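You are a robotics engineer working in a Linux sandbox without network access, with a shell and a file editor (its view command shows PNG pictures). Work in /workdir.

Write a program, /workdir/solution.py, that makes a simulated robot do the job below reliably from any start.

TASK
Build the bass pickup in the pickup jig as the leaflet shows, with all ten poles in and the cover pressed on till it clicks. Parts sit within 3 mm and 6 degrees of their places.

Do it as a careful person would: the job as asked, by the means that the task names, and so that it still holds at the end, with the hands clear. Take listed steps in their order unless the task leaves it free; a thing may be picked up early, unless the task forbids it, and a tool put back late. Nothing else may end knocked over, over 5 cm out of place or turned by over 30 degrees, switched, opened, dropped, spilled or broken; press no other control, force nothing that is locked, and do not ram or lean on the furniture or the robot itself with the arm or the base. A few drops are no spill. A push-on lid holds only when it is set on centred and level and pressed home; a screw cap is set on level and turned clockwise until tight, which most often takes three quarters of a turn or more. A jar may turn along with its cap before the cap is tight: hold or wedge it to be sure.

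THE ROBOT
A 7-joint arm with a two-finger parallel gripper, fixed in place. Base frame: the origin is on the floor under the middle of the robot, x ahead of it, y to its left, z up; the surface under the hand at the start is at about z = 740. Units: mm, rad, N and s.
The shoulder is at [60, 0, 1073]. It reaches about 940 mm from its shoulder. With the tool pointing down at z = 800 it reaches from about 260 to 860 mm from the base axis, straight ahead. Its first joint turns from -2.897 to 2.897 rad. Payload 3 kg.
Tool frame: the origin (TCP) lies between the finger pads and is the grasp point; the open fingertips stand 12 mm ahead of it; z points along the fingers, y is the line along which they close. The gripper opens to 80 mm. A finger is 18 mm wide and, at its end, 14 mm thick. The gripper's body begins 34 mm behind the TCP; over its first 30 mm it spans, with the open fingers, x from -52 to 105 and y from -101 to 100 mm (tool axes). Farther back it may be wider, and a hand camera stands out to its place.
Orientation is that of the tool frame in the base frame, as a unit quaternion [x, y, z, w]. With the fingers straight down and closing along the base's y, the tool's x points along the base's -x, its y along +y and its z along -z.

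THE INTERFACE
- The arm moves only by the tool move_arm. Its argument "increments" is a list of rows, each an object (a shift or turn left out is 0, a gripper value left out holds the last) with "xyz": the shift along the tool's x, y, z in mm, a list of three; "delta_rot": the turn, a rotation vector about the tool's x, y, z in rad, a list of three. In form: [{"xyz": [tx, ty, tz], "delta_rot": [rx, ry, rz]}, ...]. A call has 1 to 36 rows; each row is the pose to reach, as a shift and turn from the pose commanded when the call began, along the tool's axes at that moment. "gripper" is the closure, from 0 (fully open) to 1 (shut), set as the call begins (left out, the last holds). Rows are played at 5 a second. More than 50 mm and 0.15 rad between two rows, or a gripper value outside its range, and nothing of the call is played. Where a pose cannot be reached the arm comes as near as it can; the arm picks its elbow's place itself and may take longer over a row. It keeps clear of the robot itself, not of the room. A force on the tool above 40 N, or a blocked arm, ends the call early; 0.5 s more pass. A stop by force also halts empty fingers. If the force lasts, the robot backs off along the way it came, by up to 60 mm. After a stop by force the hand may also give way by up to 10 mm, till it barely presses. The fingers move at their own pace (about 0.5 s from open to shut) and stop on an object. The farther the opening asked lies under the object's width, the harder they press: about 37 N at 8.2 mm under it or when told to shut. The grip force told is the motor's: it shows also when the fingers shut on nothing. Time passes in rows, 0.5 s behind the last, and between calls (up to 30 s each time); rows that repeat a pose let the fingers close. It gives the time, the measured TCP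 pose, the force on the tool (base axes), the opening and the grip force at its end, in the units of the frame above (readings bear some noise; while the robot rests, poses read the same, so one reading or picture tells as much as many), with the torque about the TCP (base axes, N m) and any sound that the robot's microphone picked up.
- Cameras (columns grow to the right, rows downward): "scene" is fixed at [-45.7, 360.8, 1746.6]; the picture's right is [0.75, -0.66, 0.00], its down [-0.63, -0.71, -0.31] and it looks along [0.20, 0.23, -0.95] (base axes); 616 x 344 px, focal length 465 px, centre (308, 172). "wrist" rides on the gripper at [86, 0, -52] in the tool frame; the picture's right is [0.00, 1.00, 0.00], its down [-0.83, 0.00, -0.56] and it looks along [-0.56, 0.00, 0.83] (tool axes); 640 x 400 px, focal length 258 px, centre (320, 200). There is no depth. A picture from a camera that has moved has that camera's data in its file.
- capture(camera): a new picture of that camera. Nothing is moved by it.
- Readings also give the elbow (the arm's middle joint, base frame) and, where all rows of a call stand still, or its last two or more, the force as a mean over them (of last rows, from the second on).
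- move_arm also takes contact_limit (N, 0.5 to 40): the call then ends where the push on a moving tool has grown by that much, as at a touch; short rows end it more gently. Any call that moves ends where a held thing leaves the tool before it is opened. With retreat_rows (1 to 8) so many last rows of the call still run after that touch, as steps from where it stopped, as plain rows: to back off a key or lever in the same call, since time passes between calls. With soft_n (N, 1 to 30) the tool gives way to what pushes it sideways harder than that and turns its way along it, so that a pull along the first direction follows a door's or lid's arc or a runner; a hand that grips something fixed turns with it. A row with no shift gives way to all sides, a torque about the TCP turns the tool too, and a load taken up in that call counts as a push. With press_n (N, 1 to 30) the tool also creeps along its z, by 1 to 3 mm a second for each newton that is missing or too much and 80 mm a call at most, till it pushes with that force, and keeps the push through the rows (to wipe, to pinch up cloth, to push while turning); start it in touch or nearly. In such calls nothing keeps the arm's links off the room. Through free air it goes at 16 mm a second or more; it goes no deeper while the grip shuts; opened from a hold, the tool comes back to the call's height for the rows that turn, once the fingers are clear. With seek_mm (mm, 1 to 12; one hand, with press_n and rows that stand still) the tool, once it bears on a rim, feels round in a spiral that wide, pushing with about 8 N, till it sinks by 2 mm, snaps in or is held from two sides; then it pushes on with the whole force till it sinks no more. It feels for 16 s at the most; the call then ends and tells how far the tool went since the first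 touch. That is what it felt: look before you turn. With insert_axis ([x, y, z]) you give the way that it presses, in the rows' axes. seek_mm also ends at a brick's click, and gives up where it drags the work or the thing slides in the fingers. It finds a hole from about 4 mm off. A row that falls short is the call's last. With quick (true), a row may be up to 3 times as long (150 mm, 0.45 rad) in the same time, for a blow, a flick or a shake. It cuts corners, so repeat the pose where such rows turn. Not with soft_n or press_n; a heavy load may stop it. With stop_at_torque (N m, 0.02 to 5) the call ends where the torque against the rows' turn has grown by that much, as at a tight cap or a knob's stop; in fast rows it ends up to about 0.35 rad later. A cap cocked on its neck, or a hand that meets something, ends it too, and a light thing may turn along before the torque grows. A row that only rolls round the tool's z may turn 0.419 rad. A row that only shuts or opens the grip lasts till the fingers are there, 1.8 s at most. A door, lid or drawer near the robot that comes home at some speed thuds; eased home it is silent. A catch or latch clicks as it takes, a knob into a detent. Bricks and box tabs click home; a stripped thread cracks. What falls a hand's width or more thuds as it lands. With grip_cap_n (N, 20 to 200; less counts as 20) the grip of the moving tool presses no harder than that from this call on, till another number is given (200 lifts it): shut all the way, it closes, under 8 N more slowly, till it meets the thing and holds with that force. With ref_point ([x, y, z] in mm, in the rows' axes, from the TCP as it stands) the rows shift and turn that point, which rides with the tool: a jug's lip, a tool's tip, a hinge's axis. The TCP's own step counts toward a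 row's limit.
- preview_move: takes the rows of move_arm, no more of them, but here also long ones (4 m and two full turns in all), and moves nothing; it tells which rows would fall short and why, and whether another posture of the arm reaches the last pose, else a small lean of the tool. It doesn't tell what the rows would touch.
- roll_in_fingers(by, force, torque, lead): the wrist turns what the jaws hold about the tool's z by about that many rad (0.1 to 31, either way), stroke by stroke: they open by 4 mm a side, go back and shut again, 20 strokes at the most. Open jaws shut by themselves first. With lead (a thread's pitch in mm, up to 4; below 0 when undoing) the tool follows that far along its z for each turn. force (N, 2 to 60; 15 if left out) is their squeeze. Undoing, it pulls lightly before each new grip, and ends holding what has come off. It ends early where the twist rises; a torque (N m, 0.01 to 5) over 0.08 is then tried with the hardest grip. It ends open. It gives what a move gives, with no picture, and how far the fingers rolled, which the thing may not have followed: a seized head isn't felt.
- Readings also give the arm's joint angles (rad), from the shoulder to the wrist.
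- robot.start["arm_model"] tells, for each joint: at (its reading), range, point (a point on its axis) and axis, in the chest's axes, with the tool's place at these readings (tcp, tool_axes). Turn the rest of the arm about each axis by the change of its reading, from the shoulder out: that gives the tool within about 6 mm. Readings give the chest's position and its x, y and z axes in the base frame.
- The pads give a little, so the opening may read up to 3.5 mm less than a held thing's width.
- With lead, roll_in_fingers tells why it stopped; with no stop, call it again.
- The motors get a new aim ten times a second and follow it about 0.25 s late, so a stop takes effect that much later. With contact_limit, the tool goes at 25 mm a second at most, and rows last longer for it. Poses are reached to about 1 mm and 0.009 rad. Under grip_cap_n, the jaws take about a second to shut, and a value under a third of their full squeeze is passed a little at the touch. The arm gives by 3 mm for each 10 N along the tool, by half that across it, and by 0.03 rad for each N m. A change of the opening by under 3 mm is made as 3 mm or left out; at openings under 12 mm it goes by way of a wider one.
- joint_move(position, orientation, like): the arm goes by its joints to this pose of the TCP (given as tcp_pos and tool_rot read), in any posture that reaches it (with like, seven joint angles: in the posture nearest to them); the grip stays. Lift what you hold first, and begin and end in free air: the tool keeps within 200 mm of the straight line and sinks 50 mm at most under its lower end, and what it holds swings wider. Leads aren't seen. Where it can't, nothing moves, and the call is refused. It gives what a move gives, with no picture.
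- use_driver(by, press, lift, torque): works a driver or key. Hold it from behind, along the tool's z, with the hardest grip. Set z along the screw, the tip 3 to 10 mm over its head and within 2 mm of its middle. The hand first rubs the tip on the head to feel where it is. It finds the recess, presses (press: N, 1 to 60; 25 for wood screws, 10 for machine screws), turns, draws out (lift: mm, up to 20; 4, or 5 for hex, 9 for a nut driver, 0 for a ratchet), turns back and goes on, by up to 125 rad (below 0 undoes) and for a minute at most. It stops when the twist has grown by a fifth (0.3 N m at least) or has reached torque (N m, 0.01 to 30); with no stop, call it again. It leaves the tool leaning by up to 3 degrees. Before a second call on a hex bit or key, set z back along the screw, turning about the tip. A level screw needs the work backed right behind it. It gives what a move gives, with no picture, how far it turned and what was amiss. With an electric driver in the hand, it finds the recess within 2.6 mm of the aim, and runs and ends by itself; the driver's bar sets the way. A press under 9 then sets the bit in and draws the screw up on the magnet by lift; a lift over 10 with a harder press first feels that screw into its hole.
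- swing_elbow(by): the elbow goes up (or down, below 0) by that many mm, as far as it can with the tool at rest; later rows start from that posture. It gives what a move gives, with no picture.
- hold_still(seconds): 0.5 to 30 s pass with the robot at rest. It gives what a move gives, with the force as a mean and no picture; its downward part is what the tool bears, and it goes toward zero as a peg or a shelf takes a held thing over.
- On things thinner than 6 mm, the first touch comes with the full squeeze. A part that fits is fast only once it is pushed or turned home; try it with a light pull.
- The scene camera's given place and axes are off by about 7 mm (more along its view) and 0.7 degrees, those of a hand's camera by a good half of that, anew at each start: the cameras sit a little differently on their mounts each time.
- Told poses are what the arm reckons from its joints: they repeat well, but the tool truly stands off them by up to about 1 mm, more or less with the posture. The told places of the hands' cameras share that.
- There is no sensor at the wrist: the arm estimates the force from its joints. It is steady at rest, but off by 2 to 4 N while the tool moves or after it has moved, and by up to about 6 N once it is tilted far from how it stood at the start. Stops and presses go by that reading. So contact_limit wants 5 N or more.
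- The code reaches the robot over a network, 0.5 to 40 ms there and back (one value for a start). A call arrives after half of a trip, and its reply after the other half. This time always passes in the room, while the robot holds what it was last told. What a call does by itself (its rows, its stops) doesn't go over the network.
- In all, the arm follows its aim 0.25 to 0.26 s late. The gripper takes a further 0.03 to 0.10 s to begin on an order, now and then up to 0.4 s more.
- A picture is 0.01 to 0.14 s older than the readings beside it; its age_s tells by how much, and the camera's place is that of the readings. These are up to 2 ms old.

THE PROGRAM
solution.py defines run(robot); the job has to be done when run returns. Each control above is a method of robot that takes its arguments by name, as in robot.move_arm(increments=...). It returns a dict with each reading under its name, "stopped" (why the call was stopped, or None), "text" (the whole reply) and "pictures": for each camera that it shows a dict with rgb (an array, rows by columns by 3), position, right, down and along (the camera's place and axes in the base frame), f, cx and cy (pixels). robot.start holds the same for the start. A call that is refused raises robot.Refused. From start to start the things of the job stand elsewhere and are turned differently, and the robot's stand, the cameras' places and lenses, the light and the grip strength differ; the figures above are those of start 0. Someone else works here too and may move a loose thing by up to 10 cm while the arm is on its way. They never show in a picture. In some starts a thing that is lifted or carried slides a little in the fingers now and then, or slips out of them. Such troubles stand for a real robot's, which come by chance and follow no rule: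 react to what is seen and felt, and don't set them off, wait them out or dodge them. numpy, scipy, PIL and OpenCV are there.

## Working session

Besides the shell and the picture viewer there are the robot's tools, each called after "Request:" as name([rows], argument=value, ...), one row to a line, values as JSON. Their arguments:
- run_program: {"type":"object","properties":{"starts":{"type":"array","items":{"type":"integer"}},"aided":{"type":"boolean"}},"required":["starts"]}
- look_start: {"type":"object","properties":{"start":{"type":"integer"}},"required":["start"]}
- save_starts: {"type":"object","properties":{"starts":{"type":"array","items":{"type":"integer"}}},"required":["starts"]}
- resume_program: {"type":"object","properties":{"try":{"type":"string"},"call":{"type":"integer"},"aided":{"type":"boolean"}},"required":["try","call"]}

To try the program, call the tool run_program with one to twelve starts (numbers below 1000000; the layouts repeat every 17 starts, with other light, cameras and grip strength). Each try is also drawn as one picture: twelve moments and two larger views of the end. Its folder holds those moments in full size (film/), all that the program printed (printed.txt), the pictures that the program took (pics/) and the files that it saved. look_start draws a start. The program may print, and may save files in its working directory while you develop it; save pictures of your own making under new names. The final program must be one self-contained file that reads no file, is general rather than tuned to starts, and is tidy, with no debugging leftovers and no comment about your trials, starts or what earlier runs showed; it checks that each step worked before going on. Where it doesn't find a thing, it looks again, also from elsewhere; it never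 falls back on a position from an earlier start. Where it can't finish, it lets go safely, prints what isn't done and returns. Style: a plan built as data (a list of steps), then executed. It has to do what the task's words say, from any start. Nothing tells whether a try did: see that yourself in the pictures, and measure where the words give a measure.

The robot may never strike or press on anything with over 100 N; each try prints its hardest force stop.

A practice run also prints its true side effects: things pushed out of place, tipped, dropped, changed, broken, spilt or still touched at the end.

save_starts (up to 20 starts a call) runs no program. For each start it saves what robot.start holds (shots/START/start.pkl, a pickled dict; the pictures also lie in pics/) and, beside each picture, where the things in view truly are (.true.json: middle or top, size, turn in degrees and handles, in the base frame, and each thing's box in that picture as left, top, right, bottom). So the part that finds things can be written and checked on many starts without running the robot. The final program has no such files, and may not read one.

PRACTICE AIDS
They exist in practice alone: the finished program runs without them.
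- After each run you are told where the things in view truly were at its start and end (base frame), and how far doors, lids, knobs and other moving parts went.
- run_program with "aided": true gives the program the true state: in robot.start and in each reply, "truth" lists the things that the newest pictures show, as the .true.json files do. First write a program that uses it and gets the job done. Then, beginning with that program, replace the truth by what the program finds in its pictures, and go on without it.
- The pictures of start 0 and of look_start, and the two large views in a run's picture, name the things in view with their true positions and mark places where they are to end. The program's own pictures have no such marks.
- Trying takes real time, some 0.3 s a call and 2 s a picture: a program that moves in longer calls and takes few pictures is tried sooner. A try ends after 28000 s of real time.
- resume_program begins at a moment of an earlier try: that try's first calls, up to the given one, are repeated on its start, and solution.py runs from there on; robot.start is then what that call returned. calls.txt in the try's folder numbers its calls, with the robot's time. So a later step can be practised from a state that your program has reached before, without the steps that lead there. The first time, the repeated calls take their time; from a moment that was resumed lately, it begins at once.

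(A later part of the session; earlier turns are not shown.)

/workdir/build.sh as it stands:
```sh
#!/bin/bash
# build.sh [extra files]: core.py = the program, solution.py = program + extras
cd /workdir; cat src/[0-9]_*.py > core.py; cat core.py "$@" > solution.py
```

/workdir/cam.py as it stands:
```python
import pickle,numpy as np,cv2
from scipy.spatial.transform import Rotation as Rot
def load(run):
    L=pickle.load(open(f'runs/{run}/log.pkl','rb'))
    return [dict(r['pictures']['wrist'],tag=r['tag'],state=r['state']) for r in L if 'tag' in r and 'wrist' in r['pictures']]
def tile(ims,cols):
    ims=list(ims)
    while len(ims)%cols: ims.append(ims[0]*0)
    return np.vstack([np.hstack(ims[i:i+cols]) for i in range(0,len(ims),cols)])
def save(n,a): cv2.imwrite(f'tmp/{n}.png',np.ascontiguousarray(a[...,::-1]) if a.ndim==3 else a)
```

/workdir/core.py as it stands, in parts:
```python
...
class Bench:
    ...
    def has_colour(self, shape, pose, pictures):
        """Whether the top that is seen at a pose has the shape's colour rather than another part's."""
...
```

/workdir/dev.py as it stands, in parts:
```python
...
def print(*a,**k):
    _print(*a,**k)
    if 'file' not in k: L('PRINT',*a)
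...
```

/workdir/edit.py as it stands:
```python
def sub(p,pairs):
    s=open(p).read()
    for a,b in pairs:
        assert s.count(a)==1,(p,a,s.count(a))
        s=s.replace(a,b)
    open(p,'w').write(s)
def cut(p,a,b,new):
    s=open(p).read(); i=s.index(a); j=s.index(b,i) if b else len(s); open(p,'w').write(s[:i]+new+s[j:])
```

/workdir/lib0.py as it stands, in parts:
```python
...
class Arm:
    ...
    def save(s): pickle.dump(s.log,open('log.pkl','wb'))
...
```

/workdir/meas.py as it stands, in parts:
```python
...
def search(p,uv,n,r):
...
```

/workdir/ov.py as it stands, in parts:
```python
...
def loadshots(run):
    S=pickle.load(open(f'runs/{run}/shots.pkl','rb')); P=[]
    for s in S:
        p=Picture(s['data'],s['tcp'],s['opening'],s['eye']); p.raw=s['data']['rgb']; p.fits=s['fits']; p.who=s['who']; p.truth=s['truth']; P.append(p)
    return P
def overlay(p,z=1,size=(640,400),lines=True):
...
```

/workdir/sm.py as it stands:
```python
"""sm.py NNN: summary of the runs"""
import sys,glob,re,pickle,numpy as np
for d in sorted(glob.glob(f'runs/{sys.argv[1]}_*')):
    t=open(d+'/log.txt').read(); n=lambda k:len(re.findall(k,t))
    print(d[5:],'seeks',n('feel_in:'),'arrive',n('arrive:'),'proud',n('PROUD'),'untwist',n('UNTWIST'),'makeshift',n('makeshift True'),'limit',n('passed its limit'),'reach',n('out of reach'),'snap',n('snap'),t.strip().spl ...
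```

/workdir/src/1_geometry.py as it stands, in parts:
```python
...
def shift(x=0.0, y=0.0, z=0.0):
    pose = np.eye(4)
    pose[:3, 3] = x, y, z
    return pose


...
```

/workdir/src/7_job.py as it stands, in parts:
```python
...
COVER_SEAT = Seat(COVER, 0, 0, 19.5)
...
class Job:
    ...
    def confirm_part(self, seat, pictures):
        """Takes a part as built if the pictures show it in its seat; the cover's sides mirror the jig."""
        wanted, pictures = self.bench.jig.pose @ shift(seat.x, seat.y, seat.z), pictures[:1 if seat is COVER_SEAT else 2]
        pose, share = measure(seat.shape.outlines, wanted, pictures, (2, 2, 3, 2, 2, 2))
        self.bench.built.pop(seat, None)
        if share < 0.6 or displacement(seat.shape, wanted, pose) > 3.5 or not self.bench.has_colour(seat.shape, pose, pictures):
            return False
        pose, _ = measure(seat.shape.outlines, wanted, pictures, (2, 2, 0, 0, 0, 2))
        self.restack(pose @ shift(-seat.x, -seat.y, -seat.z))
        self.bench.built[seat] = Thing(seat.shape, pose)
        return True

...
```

```bash
cd /workdir && grep -B6 -A6 "passed its limit" runs/017_start24/log.txt | cut -c1-200; python - <<'E'
from ov import *
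ims=[]
for r,a,b in (('017_start21',26,77),('017_start24',26,74),('017_start28',27,76)):
    P=loadshots(r)
    print(r,[(t['centre'],t['tilt'],t['foot_top_z']) for t in P[a].truth if 'coil' in t['name']],[f[2][:3,3].round(1) for f in P[a].fits])
    if r!='017_start28': ims+=[overlay(P[i],2,size=(426,300),lines=False) for i in (a+1,b,b+1)]
save('a',tile(ims,3))
E
grep -h "confirm_part" runs/017*/log.txt | awk 'NR%2==1' | grep -v "pic[7-9][0-9]" | cut -c1-130
```

```text
[ 288.3]   lined up [513.  395.9 784.9] yaw-7 p8.0 r0.0 drop 3.5 grip [ 0.83  0.   15.64]
[ 291.6]    lower -> short 0.0 miss(tool) [-0.14 -0.47  0.22] at [513.1 395.4 788.2] yaw-7 p7.9 r0.3 Fz -1.1
[ 294.4] STEP put in pole 8 [ 0.8  0.5 -0.1  2.1 -0.1  0.5  1. ]
[ 294.4]   choose take the pole: cost 0.1 [646.7 168.6 765.1] yaw42 p0.0 r0.0 open 20 makeshift False swing 0 strain 0.0
[ 297.8]    look_again pic56 share 0.75 d(tool) [ 0.15 -0.9   0.  ] at [647.2 167.8 750.3] tilt 0
[ 301.9]    lower -> short 0.0 miss(tool) [-0.71 -0.15 -0.8 ] at [647.8 168.2 765.9] yaw42 p-0.1 r-0.1 Fz -1.3
[ 303.1]    grip: [647.7 168.3 766.2] yaw42 p-0.1 r0.0 w8.1 F[ 0.4  1.5 -0.7] stopped in row 2: the force on the tool passed its limit at  []
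[ 303.1]    sight_in_hand pic57 share 0.62 d(tool) [ 0.02  0.03 -0.25] rot [0.1 0.2 0. ] at [647.2 167.8 750.5]
[ 303.1]    sight_in_hand pic57 share 0.62 d(tool) [-0.02  0.   -2.2 ] rot [0.1 0.1 0. ] at [647.2 167.8 750.5]
[ 303.1]    sight_in_hand pic57 share 0.33 d(tool) [0.02 0.06 1.06] rot [ 0.1  0.  -0. ] at [647.1 167.8 745.2]
[ 303.1]    sight_in_hand pic57 share 0.32 d(tool) [-0.01  0.06 -0.87] rot [ 0.1  0.  -0. ] at [647.2 167.9 745.2]
[ 304.4]   choose fit the pole: cost 0.8 [527.4 383.3 785.2] yaw-3 p0.0 r-0.0 open 15 makeshift False swing 0 strain 0.0
[ 308.4]    sight_in_hand pic58 share 0.70 d(tool) [-0.02  0.01 -0.01] rot [ 0.2 -0.1 -0. ] at [526.9 383.6 797.9]
017_start21 [([149.0, 616.0, 766.0], 0, [759.0, 774.0]), ([149.0, 594.0, 766.0], 0, [759.0, 774.0])] [array([149.8, 593. , 758.7]), array([149.8, 593.8, 758.6])]
017_start24 [([543.0, 400.0, 766.0], 0, [759.0, 774.0]), ([527.0, 384.0, 766.0], 0, [759.0, 774.0])] [array([527.6, 383. , 759.3]), array([527.9, 383.2, 759.3])]
017_start28 [([594.0, 300.0, 766.0], 0, [759.0, 774.0]), ([617.0, 300.0, 766.0], 0, [759.0, 774.0])] [array([592.8, 299.1, 758.4]), array([593.4, 299.1, 758.3])]
[  95.6]    confirm_part pic16 share 0.92 d(tool) [ 0.83 -0.1  -0.93] rot [-0.9  0.1 -0.2] at [150.6 604.1 756.8]
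[ 133.0]    confirm_part pic21 share 0.99 d(tool) [ 0.13  0.59 -0.24] rot [ 0.1 -0.  -0.2] at [150.  615.7 758.8]
[ 162.7]    confirm_part pic26 share 0.98 d(tool) [ 0.26  0.56 -0.07] rot [-3.2  0.   0.5] at [149.8 593.  758.7]
[  85.9]    confirm_part pic16 share 0.94 d(tool) [-0.11 -0.25 -0.05] rot [0. 0. 0.] at [535.3 392.  756.3]
[ 114.8]    confirm_part pic21 share 0.99 d(tool) [-0.6  -1.03 -0.28] rot [0. 0. 0.] at [544.2 399.8 759.3]
[ 144.4]    confirm_part pic26 share 0.99 d(tool) [ 0.03 -1.24  0.01] rot [0.  0.  0.1] at [527.9 383.2 759.3]
[  88.9]    confirm_part pic16 share 0.95 d(tool) [ 0.87  0.05 -0.81] rot [-1.3  0.2 -0.2] at [604.1 299.6 756.4]
[ 127.2]    confirm_part pic21 share 1.00 d(tool) [ 0.46 -0.44  0.02] rot [-0.5 -0.2 -0.2] at [615.3 299.1 758.5]
[ 181.9]    confirm_part pic27 share 1.00 d(tool) [ 0.46 -0.46  0.14] rot [-2.3 -0.   0.5] at [592.8 299.1 758.4]
```

View /workdir/tmp/a.png

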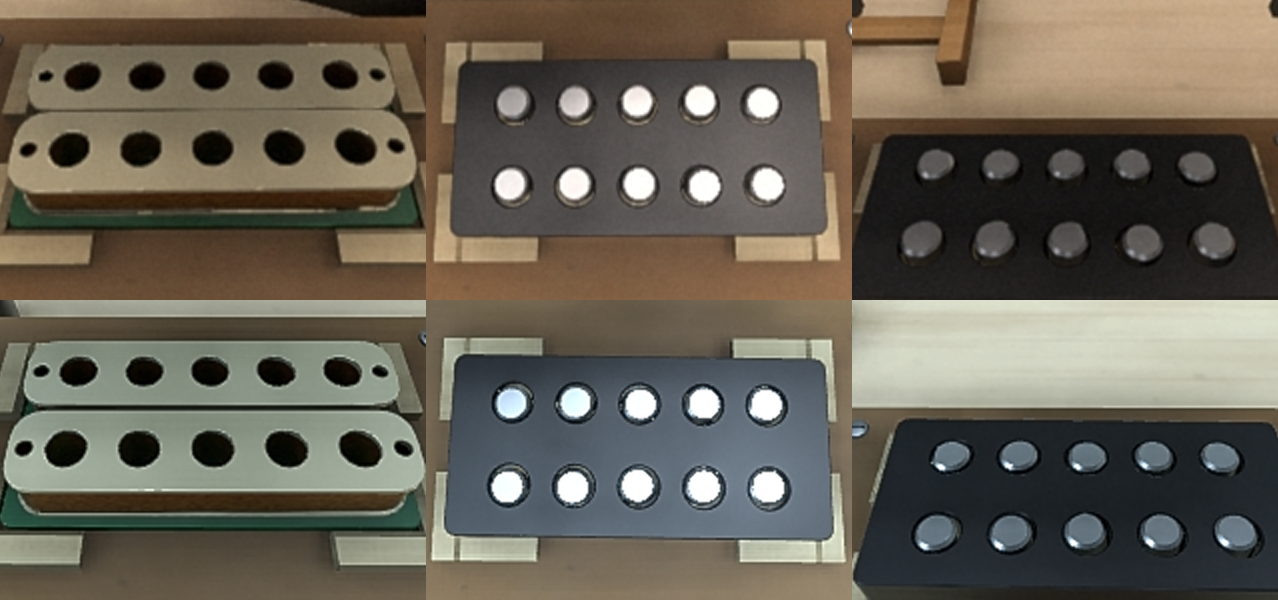

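```bash
cd /workdir && python - <<'E'
from edit import *
sub('src/7_job.py',[('''        """Takes a part as built if the pictures show it in its seat; the cover's sides mirror the jig."""
        wanted, pictures = self.bench.jig.pose @ shift(seat.x, seat.y, seat.z), pictures[:1 if seat is COVER_SEAT else 2]
        pose, share''','''        """Takes a part as built if the pictures show it in its seat.

        From above, glare hides the colours; from the front, the cover's sides mirror the jig.
        """
        wanted = self.bench.jig.pose @ shift(seat.x, seat.y, seat.z)
        coloured = self.bench.has_colour(seat.shape, wanted, pictures[1:])
        pictures = pictures[:1] if seat is COVER_SEAT else pictures
        pose, share'''),
(' > 3.5 or not self.bench.has_colour(seat.shape, pose, pictures):',' > 3.5 or not coloured:')])
E
./build.sh dev.py; python - <<'E'
from ov import *
for r,a in (('017_start21',70),('017_start24',69),('017_start28',71)):
    P=loadshots(r)
    print([round(f[3],2) for f in P[a].fits if f[0]=='count_poles'])
E
grep -h "passed its limit" runs/017_start24/calls.txt | cut -c1-300
```

```text
[np.float64(0.48), np.float64(0.48), np.float64(0.57), np.float64(0.52), np.float64(0.48), np.float64(0.43), np.float64(0.48), np.float64(0.48), np.float64(0.52), np.float64(0.52)]
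[np.float64(0.48), np.float64(0.43), np.float64(0.52), np.float64(0.52), np.float64(0.62), np.float64(0.5), np.float64(0.5), np.float64(0.5), np.float64(0.59), np.float64(0.55)]
[np.float64(0.45), np.float64(0.45), np.float64(0.5), np.float64(0.45), np.float64(0.5), np.float64(0.48), np.float64(0.48), np.float64(0.52), np.float64(0.52), np.float64(0.52)]
```

Request:
run_program(starts=[36,37,39,40,42,43,44,46,47,48,49,50], aided=true)

```text
start 36: the program ran to its end; ended at 501 s after 293 calls; force stops 0; side effects: none; picture: runs/018_start36/film.png
truly, at the start (base frame, mm): green baseplate middle [591.0, 39.0, 758.0], turned -124.0 degrees; wound bass coil middle [406.0, -220.0, 747.0], turned 155.0 degrees; wound bass coil middle [393.0, -96.0, 747.0], turned 10.0 degrees; pole piece middle [562.0, -270.0, 750.0], turned -105.0 degrees; pole piece middle [654.0, -384.0, 750.0], turned -21.0 degrees; pole piece middle [612.0, -247.0, 750.0], turned 38.0 degrees; pole piece middle [740.0, -407.0, 750.0], turned -32.0 degrees; pole piece middle [786.0, -305.0, 750.0], turned 63.0 degrees; pole piece middle [587.0, -277.0, 750.0], turned -112.0 degrees; pole piece middle [582.0, -41.0, 750.0], turned 46.0 degrees; black bass cover middle [733.0, -105.0, 749.0], turned -80.0 degrees; baseplate rest middle [591.0, 39.0, 747.0], turned -124.0 degrees
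truly, at the end (base frame, mm): green baseplate middle [606.0, -150.0, 760.0], turned -90.0 degrees; wound bass coil middle [617.0, -150.0, 766.0], turned 90.0 degrees; wound bass coil middle [595.0, -150.0, 766.0], turned 90.0 degrees; pole piece middle [617.0, -132.0, 769.0], turned -126.0 degrees; pole piece middle [617.0, -184.0, 769.0], turned 138.0 degrees; pole piece middle [595.0, -114.0, 769.0], turned 105.0 degrees; pole piece middle [594.0, -185.0, 769.0], turned -60.0 degrees; pole piece middle [617.0, -115.0, 769.0], turned 42.0 degrees; pole piece middle [595.0, -149.0, 769.0], turned -9.0 degrees; pole piece middle [617.0, -167.0, 769.0], turned 160.0 degrees; pole piece middle [594.0, -167.0, 769.0], turned -106.0 degrees; pole piece middle [594.0, -132.0, 769.0], turned -136.0 degrees; pole piece middle [617.0, -150.0, 769.0], turned 37.0 degrees; black bass cover middle [606.0, -150.0, 768.0], turned -90.0 degrees; drilled pole block middle [630.0, -330.0, 749.0], turned -90.0 degrees; baseplate rest middle [591.0, 39.0, 747.0], turned -124.0 degrees
put in pole 3: the pole is not where it was
The pickup is built and its cover has clicked.

start 37: the program ran to its end; ended at 427 s after 262 calls; force stops 0; side effects: none; picture: runs/018_start37/film.png
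truly, at the start (base frame, mm): green baseplate middle [751.0, 71.0, 758.0], turned -84.0 degrees; wound bass coil middle [691.0, 232.0, 747.0], turned 93.0 degrees; wound bass coil middle [494.0, 89.0, 747.0], turned -165.0 degrees; pole piece middle [655.0, -349.0, 750.0], turned -29.0 degrees; pole piece middle [724.0, -132.0, 750.0], turned 22.0 degrees; pole piece middle [511.0, -242.0, 750.0], turned 107.0 degrees; pole piece middle [529.0, -310.0, 750.0], turned 91.0 degrees; pole piece middle [474.0, -185.0, 750.0], turned -28.0 degrees; pole piece middle [471.0, -130.0, 750.0], turned -121.0 degrees; pole piece middle [733.0, -234.0, 750.0], turned 97.0 degrees; pole piece middle [483.0, -273.0, 750.0], turned -92.0 degrees; pole piece middle [673.0, 36.0, 750.0], turned 39.0 degrees; black bass cover middle [431.0, -20.0, 749.0], turned 38.0 degrees; drilled pole block middle [630.0, -230.0, 749.0], turned -90.0 degrees; baseplate rest middle [751.0, 71.0, 747.0], turned -84.0 degrees
truly, at the end (base frame, mm): green baseplate middle [605.0, -50.0, 760.0], turned -90.0 degrees; wound bass coil middle [594.0, -50.0, 766.0], turned 90.0 degrees; wound bass coil middle [617.0, -50.0, 766.0], turned -90.0 degrees; pole piece middle [594.0, -85.0, 769.0], turned -44.0 degrees; pole piece middle [594.0, -67.0, 769.0], turned -20.0 degrees; pole piece middle [617.0, -32.0, 769.0], turned -70.0 degrees; pole piece middle [617.0, -85.0, 769.0], turned 107.0 degrees; pole piece middle [594.0, -49.0, 769.0], turned 171.0 degrees; pole piece middle [617.0, -68.0, 769.0], turned -27.0 degrees; pole piece middle [617.0, -50.0, 769.0], turned -121.0 degrees; pole piece middle [594.0, -14.0, 769.0], turned 98.0 degrees; pole piece middle [595.0, -32.0, 769.0], turned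 -43.0 degrees; pole piece middle [618.0, -15.0, 769.0], turned 40.0 degrees; black bass cover middle [605.0, -50.0, 768.0], turned 90.0 degrees; drilled pole block middle [630.0, -230.0, 749.0], turned -90.0 degrees; baseplate rest middle [751.0, 71.0, 747.0], turned -84.0 degrees
The pickup is built and its cover has clicked.

start 39: the program ran to its end; ended at 484 s after 287 calls; force stops 0; side effects: none; picture: runs/018_start39/film.png
truly, at the start (base frame, mm): green baseplate middle [-20.0, 737.0, 758.0], turned 2.0 degrees; wound bass coil middle [-150.0, 784.0, 747.0], turned 171.0 degrees; wound bass coil middle [-143.0, 660.0, 747.0], turned -95.0 degrees; pole piece middle [299.0, 543.0, 750.0], turned -159.0 degrees; pole piece middle [338.0, 532.0, 750.0], turned 90.0 degrees; pole piece middle [151.0, 555.0, 750.0], turned -169.0 degrees; black bass cover middle [110.0, 754.0, 749.0], turned -1.0 degrees; control pot middle [457.0, 560.0, 757.0], turned 20.0 degrees; control pot middle [392.0, 626.0, 757.0], turned -35.0 degrees; drilled pole block middle [237.0, 669.0, 749.0], turned -10.0 degrees
truly, at the end (base frame, mm): green baseplate middle [49.0, 606.0, 760.0], turned 0.0 degrees; wound bass coil middle [49.0, 594.0, 766.0], turned 179.0 degrees; wound bass coil middle [49.0, 617.0, 766.0], turned 0.0 degrees; pole piece middle [14.0, 594.0, 769.0], turned 165.0 degrees; pole piece middle [49.0, 595.0, 769.0], turned -159.0 degrees; pole piece middle [49.0, 617.0, 769.0], turned -40.0 degrees; pole piece middle [31.0, 618.0, 769.0], turned 106.0 degrees; pole piece middle [84.0, 594.0, 769.0], turned 168.0 degrees; pole piece middle [66.0, 594.0, 769.0], turned 180.0 degrees; pole piece middle [32.0, 595.0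, 769.0], turned -141.0 degrees; pole piece middle [84.0, 617.0, 769.0], turned -106.0 degrees; pole piece middle [66.0, 617.0, 769.0], turned -169.0 degrees; pole piece middle [15.0, 618.0, 769.0], turned 67.0 degrees; black bass cover middle [49.0, 606.0, 768.0], turned 0.0 degrees; baseplate rest middle [-20.0, 737.0, 747.0], turned 2.0 degrees; drilled pole block middle [237.0, 669.0, 749.0], turned -10.0 degrees
The pickup is built and its cover has clicked.

start 40: the program ran to its end; ended at 591 s after 328 calls; force stops 0; side effects: none; picture: runs/018_start40/film.png
truly, at the start (base frame, mm): green baseplate middle [487.0, 575.0, 758.0], turned -60.0 degrees; wound bass coil middle [377.0, 348.0, 747.0], turned 135.0 degrees; wound bass coil middle [411.0, 473.0, 747.0], turned 52.0 degrees; pole piece middle [604.0, 576.0, 750.0], turned 16.0 degrees; pole piece middle [603.0, 138.0, 750.0], turned -92.0 degrees; pole piece middle [464.0, 383.0, 750.0], turned -133.0 degrees; pole piece middle [643.0, 371.0, 750.0], turned -106.0 degrees; pole piece middle [743.0, 412.0, 750.0], turned 53.0 degrees; black bass cover middle [649.0, 487.0, 749.0], turned -54.0 degrees; baseplate rest middle [487.0, 575.0, 747.0], turned -60.0 degrees
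truly, at the end (base frame, mm): green baseplate middle [534.0, 393.0, 760.0], turned -45.0 degrees; wound bass coil middle [527.0, 385.0, 766.0], turned 135.0 degrees; wound bass coil middle [543.0, 401.0, 766.0], turned 135.0 degrees; pole piece middle [518.0, 426.0, 769.0], turned 4.0 degrees; pole piece middle [552.0, 360.0, 769.0], turned 151.0 degrees; pole piece middle [526.0, 385.0, 769.0], turned -137.0 degrees; pole piece middle [556.0, 389.0, 769.0], turned -58.0 degrees; pole piece middle [514.0, 397.0, 769.0], turned -149.0 degrees; pole piece middle [568.0, 377.0, 769.0], turned -51.0 degrees; pole piece middle [539.0, 373.0, 769.0], turned -123.0 degrees; pole piece middle [543.0, 401.0, 769.0], turned -4.0 degrees; pole piece middle [531.0, 413.0, 769.0], turned -142.0 degrees; pole piece middle [502.0, 410.0, 769.0], turned 53.0 degrees; black bass cover middle [534.0, 393.0, 768.0], turned -45.0 degrees; baseplate rest middle [487.0, 575.0, 747.0], turned -60.0 degrees; drilled pole block middle [729.0, 292.0, 749.0], turned -42.0 degrees
put in pole 10: the hole is not free
The pickup is built and its cover has clicked.

start 42: the program ran to its end; ended at 464 s after 279 calls; force stops 1, the hardest at 44 N; side effects: none; picture: runs/018_start42/film.png
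truly, at the start (base frame, mm): green baseplate middle [767.0, -77.0, 758.0], turned -105.0 degrees; wound bass coil middle [467.0, -162.0, 747.0], turned -26.0 degrees; wound bass coil middle [447.0, -72.0, 747.0], turned -161.0 degrees; pole piece middle [774.0, -177.0, 750.0], turned -73.0 degrees; pole piece middle [719.0, -170.0, 750.0], turned 1.0 degrees; pole piece middle [515.0, 49.0, 750.0], turned -162.0 degrees; pole piece middle [785.0, 32.0, 750.0], turned 166.0 degrees; pole piece middle [647.0, -343.0, 750.0], turned 36.0 degrees; pole piece middle [667.0, -41.0, 750.0], turned 81.0 degrees; pole piece middle [658.0, -386.0, 750.0], turned -159.0 degrees; pole piece middle [482.0, -296.0, 750.0], turned -29.0 degrees; pole piece middle [752.0, -259.0, 750.0], turned -72.0 degrees; black bass cover middle [703.0, 124.0, 749.0], turned -84.0 degrees; baseplate rest middle [767.0, -77.0, 747.0], turned -105.0 degrees; drilled pole block middle [630.0, -280.0, 749.0], turned -90.0 degrees
truly, at the end (base frame, mm): green baseplate middle [606.0, -101.0, 760.0], turned -90.0 degrees; wound bass coil middle [617.0, -100.0, 766.0], turned -90.0 degrees; wound bass coil middle [595.0, -101.0, 766.0], turned -90.0 degrees; pole piece middle [618.0, -117.0, 769.0], turned 20.0 degrees; pole piece middle [618.0, -83.0, 769.0], turned 91.0 degrees; pole piece middle [617.0, -100.0, 769.0], turned -163.0 degrees; pole piece middle [595.0, -83.0, 769.0], turned 115.0 degrees; pole piece middle [595.0, -119.0, 769.0], turned 80.0 degrees; pole piece middle [594.0, -66.0, 769.0], turned 136.0 degrees; pole piece middle [617.0, -65.0, 769.0], turned 80.0 degrees; pole piece middle [595.0, -136.0, 769.0], turned -156.0 degrees; pole piece middle [595.0, -101.0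, 769.0], turned -29.0 degrees; pole piece middle [617.0, -135.0, 769.0], turned -32.0 degrees; black bass cover middle [606.0, -101.0, 768.0], turned -90.0 degrees; baseplate rest middle [767.0, -77.0, 747.0], turned -105.0 degrees; drilled pole block middle [630.0, -280.0, 749.0], turned -90.0 degrees
The pickup is built and its cover has clicked.

start 43: the program ran to its end; ended at 542 s after 311 calls; force stops 0; side effects: none; picture: runs/018_start43/film.png
truly, at the start (base frame, mm): green baseplate middle [151.0, 750.0, 758.0], turned -11.0 degrees; wound bass coil middle [-41.0, 543.0, 747.0], turned 84.0 degrees; wound bass coil middle [-206.0, 624.0, 747.0], turned -58.0 degrees; pole piece middle [370.0, 722.0, 750.0], turned -54.0 degrees; pole piece middle [388.0, 614.0, 750.0], turned -89.0 degrees; pole piece middle [28.0, 661.0, 750.0], turned -127.0 degrees; pole piece middle [191.0, 502.0, 750.0], turned -146.0 degrees; pole piece middle [371.0, 524.0, 750.0], turned 147.0 degrees; pole piece middle [223.0, 600.0, 750.0], turned 163.0 degrees; pole piece middle [304.0, 745.0, 750.0], turned -19.0 degrees; pole piece middle [16.0, 534.0, 750.0], turned -82.0 degrees; pole piece middle [210.0, 549.0, 750.0], turned 45.0 degrees; black bass cover middle [93.0, 444.0, 749.0], turned 4.0 degrees; drilled pole block middle [280.0, 630.0, 749.0], turned 0.0 degrees; baseplate rest middle [151.0, 750.0, 747.0], turned -11.0 degrees; bass pickup leaflet middle [102.0, 907.0, 873.0], turned 0.0 degrees
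truly, at the end (base frame, mm): green baseplate middle [101.0, 606.0, 760.0], turned 0.0 degrees; wound bass coil middle [101.0, 617.0, 766.0], turned 0.0 degrees; wound bass coil middle [100.0, 595.0, 766.0], turned 0.0 degrees; pole piece middle [101.0, 595.0, 769.0], turned -65.0 degrees; pole piece middle [83.0, 595.0, 769.0], turned -107.0 degrees; pole piece middle [136.0, 595.0, 769.0], turned -49.0 degrees; pole piece middle [118.0, 595.0, 769.0], turned -157.0 degrees; pole piece middle [119.0, 618.0, 769.0], turned -146.0 degrees; pole piece middle [66.0, 594.0, 769.0], turned -152.0 degrees; pole piece middle [84.0, 618.0, 769.0], turned 163.0 degrees; pole piece middle [136.0, 617.0, 769.0], turned -78.0 degrees; pole piece middle [66.0, 617.0, 769.0], turned -79.0 degrees; pole piece middle [101.0, 617.0, 769.0], turned 45.0 degrees; black bass cover middle [101.0, 606.0, 768.0], turned 0.0 degrees; baseplate rest middle [151.0, 750.0, 747.0], turned -11.0 degrees; drilled pole block middle [280.0, 630.0, 749.0], turned 0.0 degrees
set the cover on: the fingers closed to 0.0 mm instead of 50
The pickup is built and its cover has clicked.

start 44: the program ran to its end; ended at 493 s after 298 calls; force stops 0; side effects: none; picture: runs/018_start44/film.png
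truly, at the start (base frame, mm): green baseplate middle [85.0, 733.0, 758.0], turned -21.0 degrees; wound bass coil middle [69.0, 498.0, 747.0], turned 7.0 degrees; wound bass coil middle [-61.0, 636.0, 747.0], turned -29.0 degrees; pole piece middle [249.0, 516.0, 750.0], turned 158.0 degrees; pole piece middle [336.0, 785.0, 750.0], turned -11.0 degrees; pole piece middle [261.0, 467.0, 750.0], turned 58.0 degrees; pole piece middle [235.0, 471.0, 750.0], turned 30.0 degrees; pole piece middle [50.0, 578.0, 750.0], turned 125.0 degrees; pole piece middle [276.0, 560.0, 750.0], turned -59.0 degrees; pole piece middle [395.0, 521.0, 750.0], turned -90.0 degrees; pole piece middle [165.0, 667.0, 750.0], turned -47.0 degrees; pole piece middle [298.0, 485.0, 750.0], turned 39.0 degrees; black bass cover middle [210.0, 725.0, 749.0], turned 0.0 degrees; baseplate rest middle [85.0, 733.0, 747.0], turned -21.0 degrees
truly, at the end (base frame, mm): green baseplate middle [150.0, 605.0, 760.0], turned 0.0 degrees; wound bass coil middle [150.0, 616.0, 766.0], turned 0.0 degrees; wound bass coil middle [150.0, 594.0, 766.0], turned 0.0 degrees; pole piece middle [150.0, 616.0, 769.0], turned 158.0 degrees; pole piece middle [186.0, 594.0, 769.0], turned -18.0 degrees; pole piece middle [185.0, 617.0, 769.0], turned 58.0 degrees; pole piece middle [167.0, 617.0, 769.0], turned 29.0 degrees; pole piece middle [132.0, 617.0, 769.0], turned 124.0 degrees; pole piece middle [168.0, 593.0, 769.0], turned -59.0 degrees; pole piece middle [150.0, 593.0, 769.0], turned -9.0 degrees; pole piece middle [133.0, 593.0, 769.0], turned 34.0 degrees; pole piece middle [115.0, 616.0, 769.0], turned -46.0 degrees; pole piece middle [115.0, 593.0, 769.0], turned 99.0 degrees; black bass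 cover middle [150.0, 605.0, 768.0], turned 0.0 degrees; baseplate rest middle [85.0, 733.0, 747.0], turned -21.0 degrees; drilled pole block middle [330.0, 630.0, 749.0], turned 0.0 degrees
put in pole 10: the hole is not free
The pickup is built and its cover has clicked.

start 46: the program ran to its end; ended at 563 s after 347 calls; force stops 0; side effects: none; picture: runs/018_start46/film.png
truly, at the start (base frame, mm): green baseplate middle [527.0, 669.0, 758.0], turned -58.0 degrees; wound bass coil middle [324.0, 474.0, 747.0], turned -65.0 degrees; wound bass coil middle [386.0, 649.0, 747.0], turned 75.0 degrees; pole piece middle [460.0, 368.0, 750.0], turned 168.0 degrees; pole piece middle [553.0, 351.0, 750.0], turned 114.0 degrees; pole piece middle [631.0, 465.0, 750.0], turned 31.0 degrees; pole piece middle [634.0, 262.0, 750.0], turned 4.0 degrees; pole piece middle [752.0, 410.0, 750.0], turned -143.0 degrees; pole piece middle [489.0, 381.0, 750.0], turned 53.0 degrees; pole piece middle [529.0, 286.0, 750.0], turned 164.0 degrees; black bass cover middle [600.0, 560.0, 749.0], turned -35.0 degrees
truly, at the end (base frame, mm): green baseplate middle [499.0, 499.0, 760.0], turned 135.0 degrees; wound bass coil middle [507.0, 507.0, 766.0], turned -45.0 degrees; wound bass coil middle [491.0, 491.0, 766.0], turned 135.0 degrees; pole piece middle [483.0, 532.0, 769.0], turned -39.0 degrees; pole piece middle [520.0, 495.0, 769.0], turned 162.0 degrees; pole piece middle [503.0, 479.0, 769.0], turned 169.0 degrees; pole piece middle [507.0, 507.0, 769.0], turned 33.0 degrees; pole piece middle [466.0, 516.0, 769.0], turned 59.0 degrees; pole piece middle [491.0, 490.0, 769.0], turned 30.0 degrees; pole piece middle [479.0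, 504.0, 769.0], turned -58.0 degrees; pole piece middle [495.0, 520.0, 769.0], turned 29.0 degrees; pole piece middle [516.0, 467.0, 769.0], turned -87.0 degrees; pole piece middle [532.0, 483.0, 769.0], turned 170.0 degrees; black bass cover middle [499.0, 499.0, 768.0], turned -44.0 degrees; baseplate rest middle [527.0, 669.0, 747.0], turned -58.0 degrees; drilled pole block middle [643.0, 389.0, 749.0], turned -45.0 degrees
lay the baseplate in the jig: held like this, the baseplate can't be set low enough
put in pole 10: the hole is not free
The pickup is built and its cover has clicked.

start 47: the program ran to its end; ended at 599 s after 337 calls; force stops 0; side effects: none; picture: runs/018_start47/film.png
truly, at the start (base frame, mm): green baseplate middle [75.0, 725.0, 758.0], turned 0.0 degrees; wound bass coil middle [124.0, 483.0, 747.0], turned 168.0 degrees; wound bass coil middle [-53.0, 735.0, 747.0], turned -19.0 degrees; pole piece middle [404.0, 739.0, 750.0], turned 102.0 degrees; pole piece middle [366.0, 728.0, 750.0], turned 39.0 degrees; pole piece middle [374.0, 514.0, 750.0], turned 93.0 degrees; pole piece middle [272.0, 687.0, 750.0], turned -44.0 degrees; pole piece middle [317.0, 539.0, 750.0], turned 84.0 degrees; pole piece middle [418.0, 766.0, 750.0], turned 114.0 degrees; pole piece middle [365.0, 478.0, 750.0], turned 2.0 degrees; pole piece middle [236.0, 467.0, 750.0], turned -76.0 degrees; pole piece middle [284.0, 771.0, 750.0], turned -138.0 degrees; pole piece middle [407.0, 644.0, 750.0], turned 90.0 degrees; black bass cover middle [199.0, 718.0, 749.0], turned 151.0 degrees; drilled pole block middle [330.0, 630.0, 749.0], turned 0.0 degrees; baseplate rest middle [75.0, 725.0, 747.0], turned 0.0 degrees
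truly, at the end (base frame, mm): green baseplate middle [150.0, 604.0, 760.0], turned 0.0 degrees; wound bass coil middle [149.0, 616.0, 766.0], turned -180.0 degrees; wound bass coil middle [149.0, 593.0, 766.0], turned 0.0 degrees; pole piece middle [132.0, 593.0, 769.0], turned 168.0 degrees; pole piece middle [149.0, 593.0, 769.0], turned 102.0 degrees; pole piece middle [167.0, 616.0, 769.0], turned 105.0 degrees; pole piece middle [114.0, 616.0, 769.0], turned -45.0 degrees; pole piece middle [167.0, 593.0, 769.0], turned 133.0 degrees; pole piece middle [184.0, 593.0, 769.0], turned 80.0 degrees; pole piece middle [184.0, 616.0, 769.0], turned 3.0 degrees; pole piece middle [131.0, 616.0, 769.0], turned -75.0 degrees; pole piece middle [149.0, 616.0, 769.0], turned 141.0 degrees; pole piece middle [114.0, 593.0, 769.0], turned 155.0 degrees; black bass cover middle [150.0, 604.0, 768.0], turned -180.0 degrees; baseplate rest middle [75.0, 725.0, 747.0], turned 0.0 degrees; drilled pole block middle [330.0, 630.0, 749.0], turned 0.0 degrees
put in pole 10: the hole is not free
set the cover on: the cover is not where it was
The pickup is built and its cover has clicked.

start 48: the program ran to its end; ended at 1487 s after 683 calls; force stops 0; side effects: none; picture: runs/018_start48/film.png
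truly, at the start (base frame, mm): green baseplate middle [507.0, 605.0, 758.0], turned -32.0 degrees; wound bass coil middle [411.0, 293.0, 747.0], turned 43.0 degrees; wound bass coil middle [412.0, 577.0, 747.0], turned -59.0 degrees; pole piece middle [725.0, 466.0, 750.0], turned 167.0 degrees; pole piece middle [409.0, 503.0, 750.0], turned -86.0 degrees; pole piece middle [789.0, 318.0, 750.0], turned 3.0 degrees; pole piece middle [757.0, 264.0, 750.0], turned 57.0 degrees; pole piece middle [428.0, 509.0, 745.0], turned -140.0 degrees; pole piece middle [414.0, 405.0, 750.0], turned 107.0 degrees; black bass cover middle [630.0, 480.0, 749.0], turned -104.0 degrees; baseplate rest middle [507.0, 605.0, 747.0], turned -32.0 degrees
truly, at the end (base frame, mm): green baseplate middle [499.0, 428.0, 760.0], turned -45.0 degrees; wound bass coil middle [508.0, 435.0, 766.0], turned -44.0 degrees; wound bass coil middle [492.0, 420.0, 766.0], turned -45.0 degrees; pole piece middle [522.0, 409.0, 779.0], turned 44.0 degrees; black bass cover middle [301.0, 513.0, 749.0], turned -25.0 degrees; baseplate rest middle [507.0, 605.0, 747.0], turned -32.0 degrees; drilled pole block middle [643.0, 318.0, 749.0], turned -45.0 degrees; bass pickup leaflet middle [715.0, 654.0, 873.0], turned -45.0 degrees
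set the cover on: the cover doesn't go into its place
set the cover on: the cover doesn't go into its place
set the cover on: the cover doesn't go into its place
set the cover on: the cover doesn't go into its place
set the cover on: the cover doesn't go into its place
set the cover on: the cover doesn't go into its place
set the cover on: the cover doesn't go into its place
set the cover on: the cover doesn't go into its place
Not done: set the cover on; press the cover till it clicks; check the cover and clear the hand

start 49: the program ran to its end; ended at 443 s after 271 calls; force stops 0; side effects: none; picture: runs/018_start49/film.png
truly, at the start (base frame, mm): green baseplate middle [396.0, 648.0, 758.0], turned -67.0 degrees; wound bass coil middle [209.0, 443.0, 747.0], turned 44.0 degrees; wound bass coil middle [237.0, 703.0, 747.0], turned 138.0 degrees; pole piece middle [684.0, 440.0, 750.0], turned -72.0 degrees; pole piece middle [437.0, 361.0, 750.0], turned 170.0 degrees; pole piece middle [456.0, 282.0, 750.0], turned 165.0 degrees; pole piece middle [266.0, 491.0, 750.0], turned 72.0 degrees; pole piece middle [525.0, 424.0, 750.0], turned 67.0 degrees; pole piece middle [484.0, 547.0, 750.0], turned -130.0 degrees; pole piece middle [627.0, 547.0, 750.0], turned 170.0 degrees; pole piece middle [602.0, 330.0, 750.0], turned 140.0 degrees; pole piece middle [708.0, 392.0, 750.0], turned 169.0 degrees; pole piece middle [467.0, 391.0, 750.0], turned -58.0 degrees; black bass cover middle [326.0, 384.0, 749.0], turned -178.0 degrees; drilled pole block middle [573.0, 389.0, 749.0], turned -45.0 degrees; baseplate rest middle [396.0, 648.0, 747.0], turned -67.0 degrees
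truly, at the end (base frame, mm): green baseplate middle [428.0, 499.0, 760.0], turned -45.0 degrees; wound bass coil middle [436.0, 508.0, 766.0], turned 135.0 degrees; wound bass coil middle [419.0, 492.0, 766.0], turned 135.0 degrees; pole piece middle [431.0, 479.0, 769.0], turned -57.0 degrees; pole piece middle [448.0, 496.0, 769.0], turned 165.0 degrees; pole piece middle [407.0, 504.0, 769.0], turned 169.0 degrees; pole piece middle [460.0, 483.0, 769.0], turned 78.0 degrees; pole piece middle [435.0, 508.0, 769.0], turned 71.0 degrees; pole piece middle [411.0, 532.0, 769.0], turned -124.0 degrees; pole piece middle [395.0, 516.0, 769.0], turned 165.0 degrees; pole piece middle [419.0, 492.0, 769.0], turned 107.0 degrees; pole piece middle [443.0, 467.0, 769.0], turned -116.0 degrees; pole piece middle [423.0, 520.0, 769.0], turned -24.0 degrees; black bass cover middle [428.0, 499.0, 768.0], turned -46.0 degrees; baseplate rest middle [396.0, 648.0, 747.0], turned -67.0 degrees; drilled pole block middle [573.0, 389.0, 749.0], turned -45.0 degrees
The pickup is built and its cover has clicked.

start 50: the program ran to its end; ended at 489 s after 292 calls; force stops 0; side effects: none; picture: runs/018_start50/film.png
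truly, at the start (base frame, mm): green baseplate middle [113.0, 713.0, 758.0], turned 4.0 degrees; wound bass coil middle [47.0, 607.0, 747.0], turned -120.0 degrees; wound bass coil middle [-115.0, 570.0, 747.0], turned 153.0 degrees; pole piece middle [223.0, 755.0, 750.0], turned -118.0 degrees; pole piece middle [183.0, 770.0, 750.0], turned 139.0 degrees; pole piece middle [311.0, 694.0, 750.0], turned -176.0 degrees; pole piece middle [134.0, 547.0, 750.0], turned -81.0 degrees; pole piece middle [295.0, 629.0, 750.0], turned -6.0 degrees; pole piece middle [280.0, 701.0, 750.0], turned 94.0 degrees; pole piece middle [384.0, 753.0, 750.0], turned 132.0 degrees; pole piece middle [428.0, 498.0, 750.0], turned 100.0 degrees; black bass cover middle [163.0, 449.0, 749.0], turned 115.0 degrees; baseplate rest middle [113.0, 713.0, 747.0], turned 4.0 degrees
truly, at the end (base frame, mm): green baseplate middle [201.0, 605.0, 760.0], turned 0.0 degrees; wound bass coil middle [200.0, 616.0, 766.0], turned -180.0 degrees; wound bass coil middle [201.0, 594.0, 766.0], turned 180.0 degrees; pole piece middle [235.0, 616.0, 769.0], turned -179.0 degrees; pole piece middle [201.0, 594.0, 769.0], turned -31.0 degrees; pole piece middle [166.0, 594.0, 769.0], turned 139.0 degrees; pole piece middle [218.0, 616.0, 769.0], turned -176.0 degrees; pole piece middle [165.0, 616.0, 769.0], turned -75.0 degrees; pole piece middle [183.0, 616.0, 769.0], turned -7.0 degrees; pole piece middle [200.0, 616.0, 769.0], turned 94.0 degrees; pole piece middle [218.0, 594.0, 769.0], turned 165.0 degrees; pole piece middle [183.0, 594.0, 769.0], turned 61.0 degrees; pole piece middle [235.0, 593.0, 769.0], turned -34.0 degrees; black bass cover middle [201.0, 605.0, 768.0], turned 180.0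 degrees; baseplate rest middle [113.0, 713.0, 747.0], turned 4.0 degrees; drilled pole block middle [380.0, 630.0, 749.0], turned 0.0 degrees
put in pole 9: the hole is not free
The pickup is built and its cover has clicked.
```

```bash
cd /workdir; python sm.py 018; grep -n "stand the pole\|makeshift True\|PROUD\|feel_in\|poles x" runs/018_start48/log.txt | head -12 | cut -c1-170; python - <<'E'
from ov import *
ims=[]
for s in (40,44,46,47,50):
    P=loadshots(f'018_start{s}')
    L=open(f'runs/018_start{s}/log.txt').read().split('\n'); k=[i for i,l in enumerate(L) if 'not free' in l][0]
    import re; n=int(re.search(r'pic(\d+)',L[k-1]).group(1)); print(s,L[k-1][:140])
    P[n].fits=[f for f in P[n].fits if f[0]=='look_at_holes']
    ims.append(overlay(P[n],1.7,size=(426,400)))
P=loadshots('018_start48'); n=[i for i,p in enumerate(P) if any(f[0]=='count_poles' for f in p.fits)][0]
P[n+1].fits=[]; ims.append(overlay(P[n+1],1.7,size=(426,400)))
save('a',tile(ims,3))
E
```

```text
018_start36 seeks 1 arrive 20 proud 0 untwist 0 makeshift 0 limit 0 reach 0 snap 1 [ 501.3] cpu 38.601127403 pictures 86 calls 176
018_start37 seeks 0 arrive 10 proud 0 untwist 0 makeshift 0 limit 0 reach 0 snap 1 [ 426.7] cpu 26.9365855 pictures 79 calls 153
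018_start39 seeks 2 arrive 12 proud 0 untwist 0 makeshift 2 limit 0 reach 0 snap 1 [ 484.4] cpu 32.235745836 pictures 79 calls 174
018_start40 seeks 3 arrive 33 proud 2 untwist 0 makeshift 0 limit 0 reach 0 snap 1 [ 591.1] cpu 47.215169649 pictures 89 calls 206
018_start42 seeks 3 arrive 2 proud 1 untwist 0 makeshift 1 limit 1 reach 0 snap 1 [ 464.2] cpu 29.698281296 pictures 79 calls 168
018_start43 seeks 0 arrive 25 proud 0 untwist 0 makeshift 1 limit 0 reach 0 snap 1 [ 541.8] cpu 56.057383279 pictures 87 calls 191
018_start44 seeks 0 arrive 6 proud 0 untwist 0 makeshift 0 limit 0 reach 0 snap 1 [ 492.8] cpu 39.374420463999996 pictures 89 calls 176
018_start46 seeks 0 arrive 32 proud 0 untwist 0 makeshift 0 limit 0 reach 0 snap 1 [ 562.8] cpu 53.725003914 pictures 99 calls 212
018_start47 seeks 2 arrive 18 proud 0 untwist 0 makeshift 1 limit 0 reach 0 snap 1 [ 599.1] cpu 50.994983726 pictures 99 calls 202
018_start48 seeks 28 arrive 76 proud 0 untwist 0 makeshift 1 limit 0 reach 0 snap 0 [1486.8] cpu 87.61990171299999 pictures 169 calls 442
018_start49 seeks 2 arrive 18 proud 0 untwist 0 makeshift 0 limit 0 reach 0 snap 1 [ 442.9] cpu 27.610135866 pictures 77 calls 164
018_start50 seeks 2 arrive 10 proud 0 untwist 0 makeshift 0 limit 0 reach 0 snap 1 [ 489.2] cpu 37.302771774 pictures 88 calls 171
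71:[ 176.7]    feel_in: [482.1 462.5 786.8] yaw47 p-0.1 r0.2 w8.2 F[0.5 1.3 0.9] stopped in row 2: it sank and bears again, or is held from t ['the tool went since the fi
91:[ 214.7]    feel_in: [492.  448.3 786.7] yaw-45 p0.4 r0.0 w8.5 F[3.9 1.3 9.1]  ['the tool went since the first touch: [-2.3, -2.3, 0.0]']
143:[ 288.5]    feel_in: [528.8 406.6 798.6] yaw-43 p0.0 r1.1 w8.5 F[-0.5  1.7 -1.2] stopped in row 2: it sank and bears again, or is held from t ['the tool went since th
154:[ 311.7]    feel_in: [530.  410.2 794.5] yaw-43 p0.3 r-0.0 w8.5 F[-0.4 -0.5  7.1]  ['the tool went since the first touch: [-1.6, -1.0, -2.6]']
216:[ 409.1]   choose take the pole: cost 5.6 [423.6 515.1 757.2] yaw130 p-45.0 r-3.5 open 22 makeshift True swing 90 strain 0.0
219:[ 424.0]   choose stand the pole up: cost 1.3 [434.9 484.2 775.1] yaw-13 p40.0 r-3.5 open 22 makeshift False swing 0 strain 0.0
237:[ 462.0]   poles xxxxxxxxxx
250:[ 497.5]    feel_in: [496.6 427.4 785.6] yaw136 p-0.3 r-0.7 w49.0 F[5.1 3.4 6.9]  ['the tool went since the first touch: [-1.3, -2.5, -0.6]']
259:[ 523.5]    feel_in: [499.  427.1 785. ] yaw134 p-0.1 r-0.4 w49.0 F[-1.5  4.9  5.7]  ['the tool went since the first touch: [1.6, -1.8, -0.5]']
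268:[ 549.3]    feel_in: [495.7 428.9 785.3] yaw134 p1.4 r-0.7 w49.0 F[ 2.3 -0.2  7.4]  ['the tool went since the first touch: [-2.3, -0.1, -0.4]']
288:[ 630.6]    feel_in: [497.8 427.2 784.7] yaw-46 p0.8 r1.2 w49.0 F[ 2.5 -0.7  7.5]  ['the tool went since the first touch: [0.0, -1.4, -0.9]']
297:[ 656.7]    feel_in: [495.5 428.6 784.5] yaw-46 p0.7 r1.2 w49.0 F[ 5.6 -0.7  8.7]  ['the tool went since the first touch: [-2.4, -0.4, -0.2]']
40 [ 420.6]    look_at_holes pic66 share 0.74 d(tool) [-0.42  0.32  0.19] rot [0.  0.  0.1] at [534.5 392.2 739.7]
44 [ 358.4]    look_at_holes pic67 share 0.76 d(tool) [-1.03 -0.77  0.46] rot [ 0.   0.  -0.3] at [149.6 606.4 740. ]
46 [ 425.3]    look_at_holes pic77 share 0.81 d(tool) [-0.14  0.81  0.06] rot [ 0.   0.  -0.6] at [497.7 498.8 739.9]
47 [ 404.9]    look_at_holes pic67 share 0.74 d(tool) [-1.37  1.23  0.61] rot [ 0.   0.  -0.2] at [148.1 605.9 739.9]
50 [ 340.2]    look_at_holes pic62 share 0.64 d(tool) [ 0.08 -1.21 -0.02] rot [ 0.   0.  -0.7] at [201.  604.8 739.9]
```

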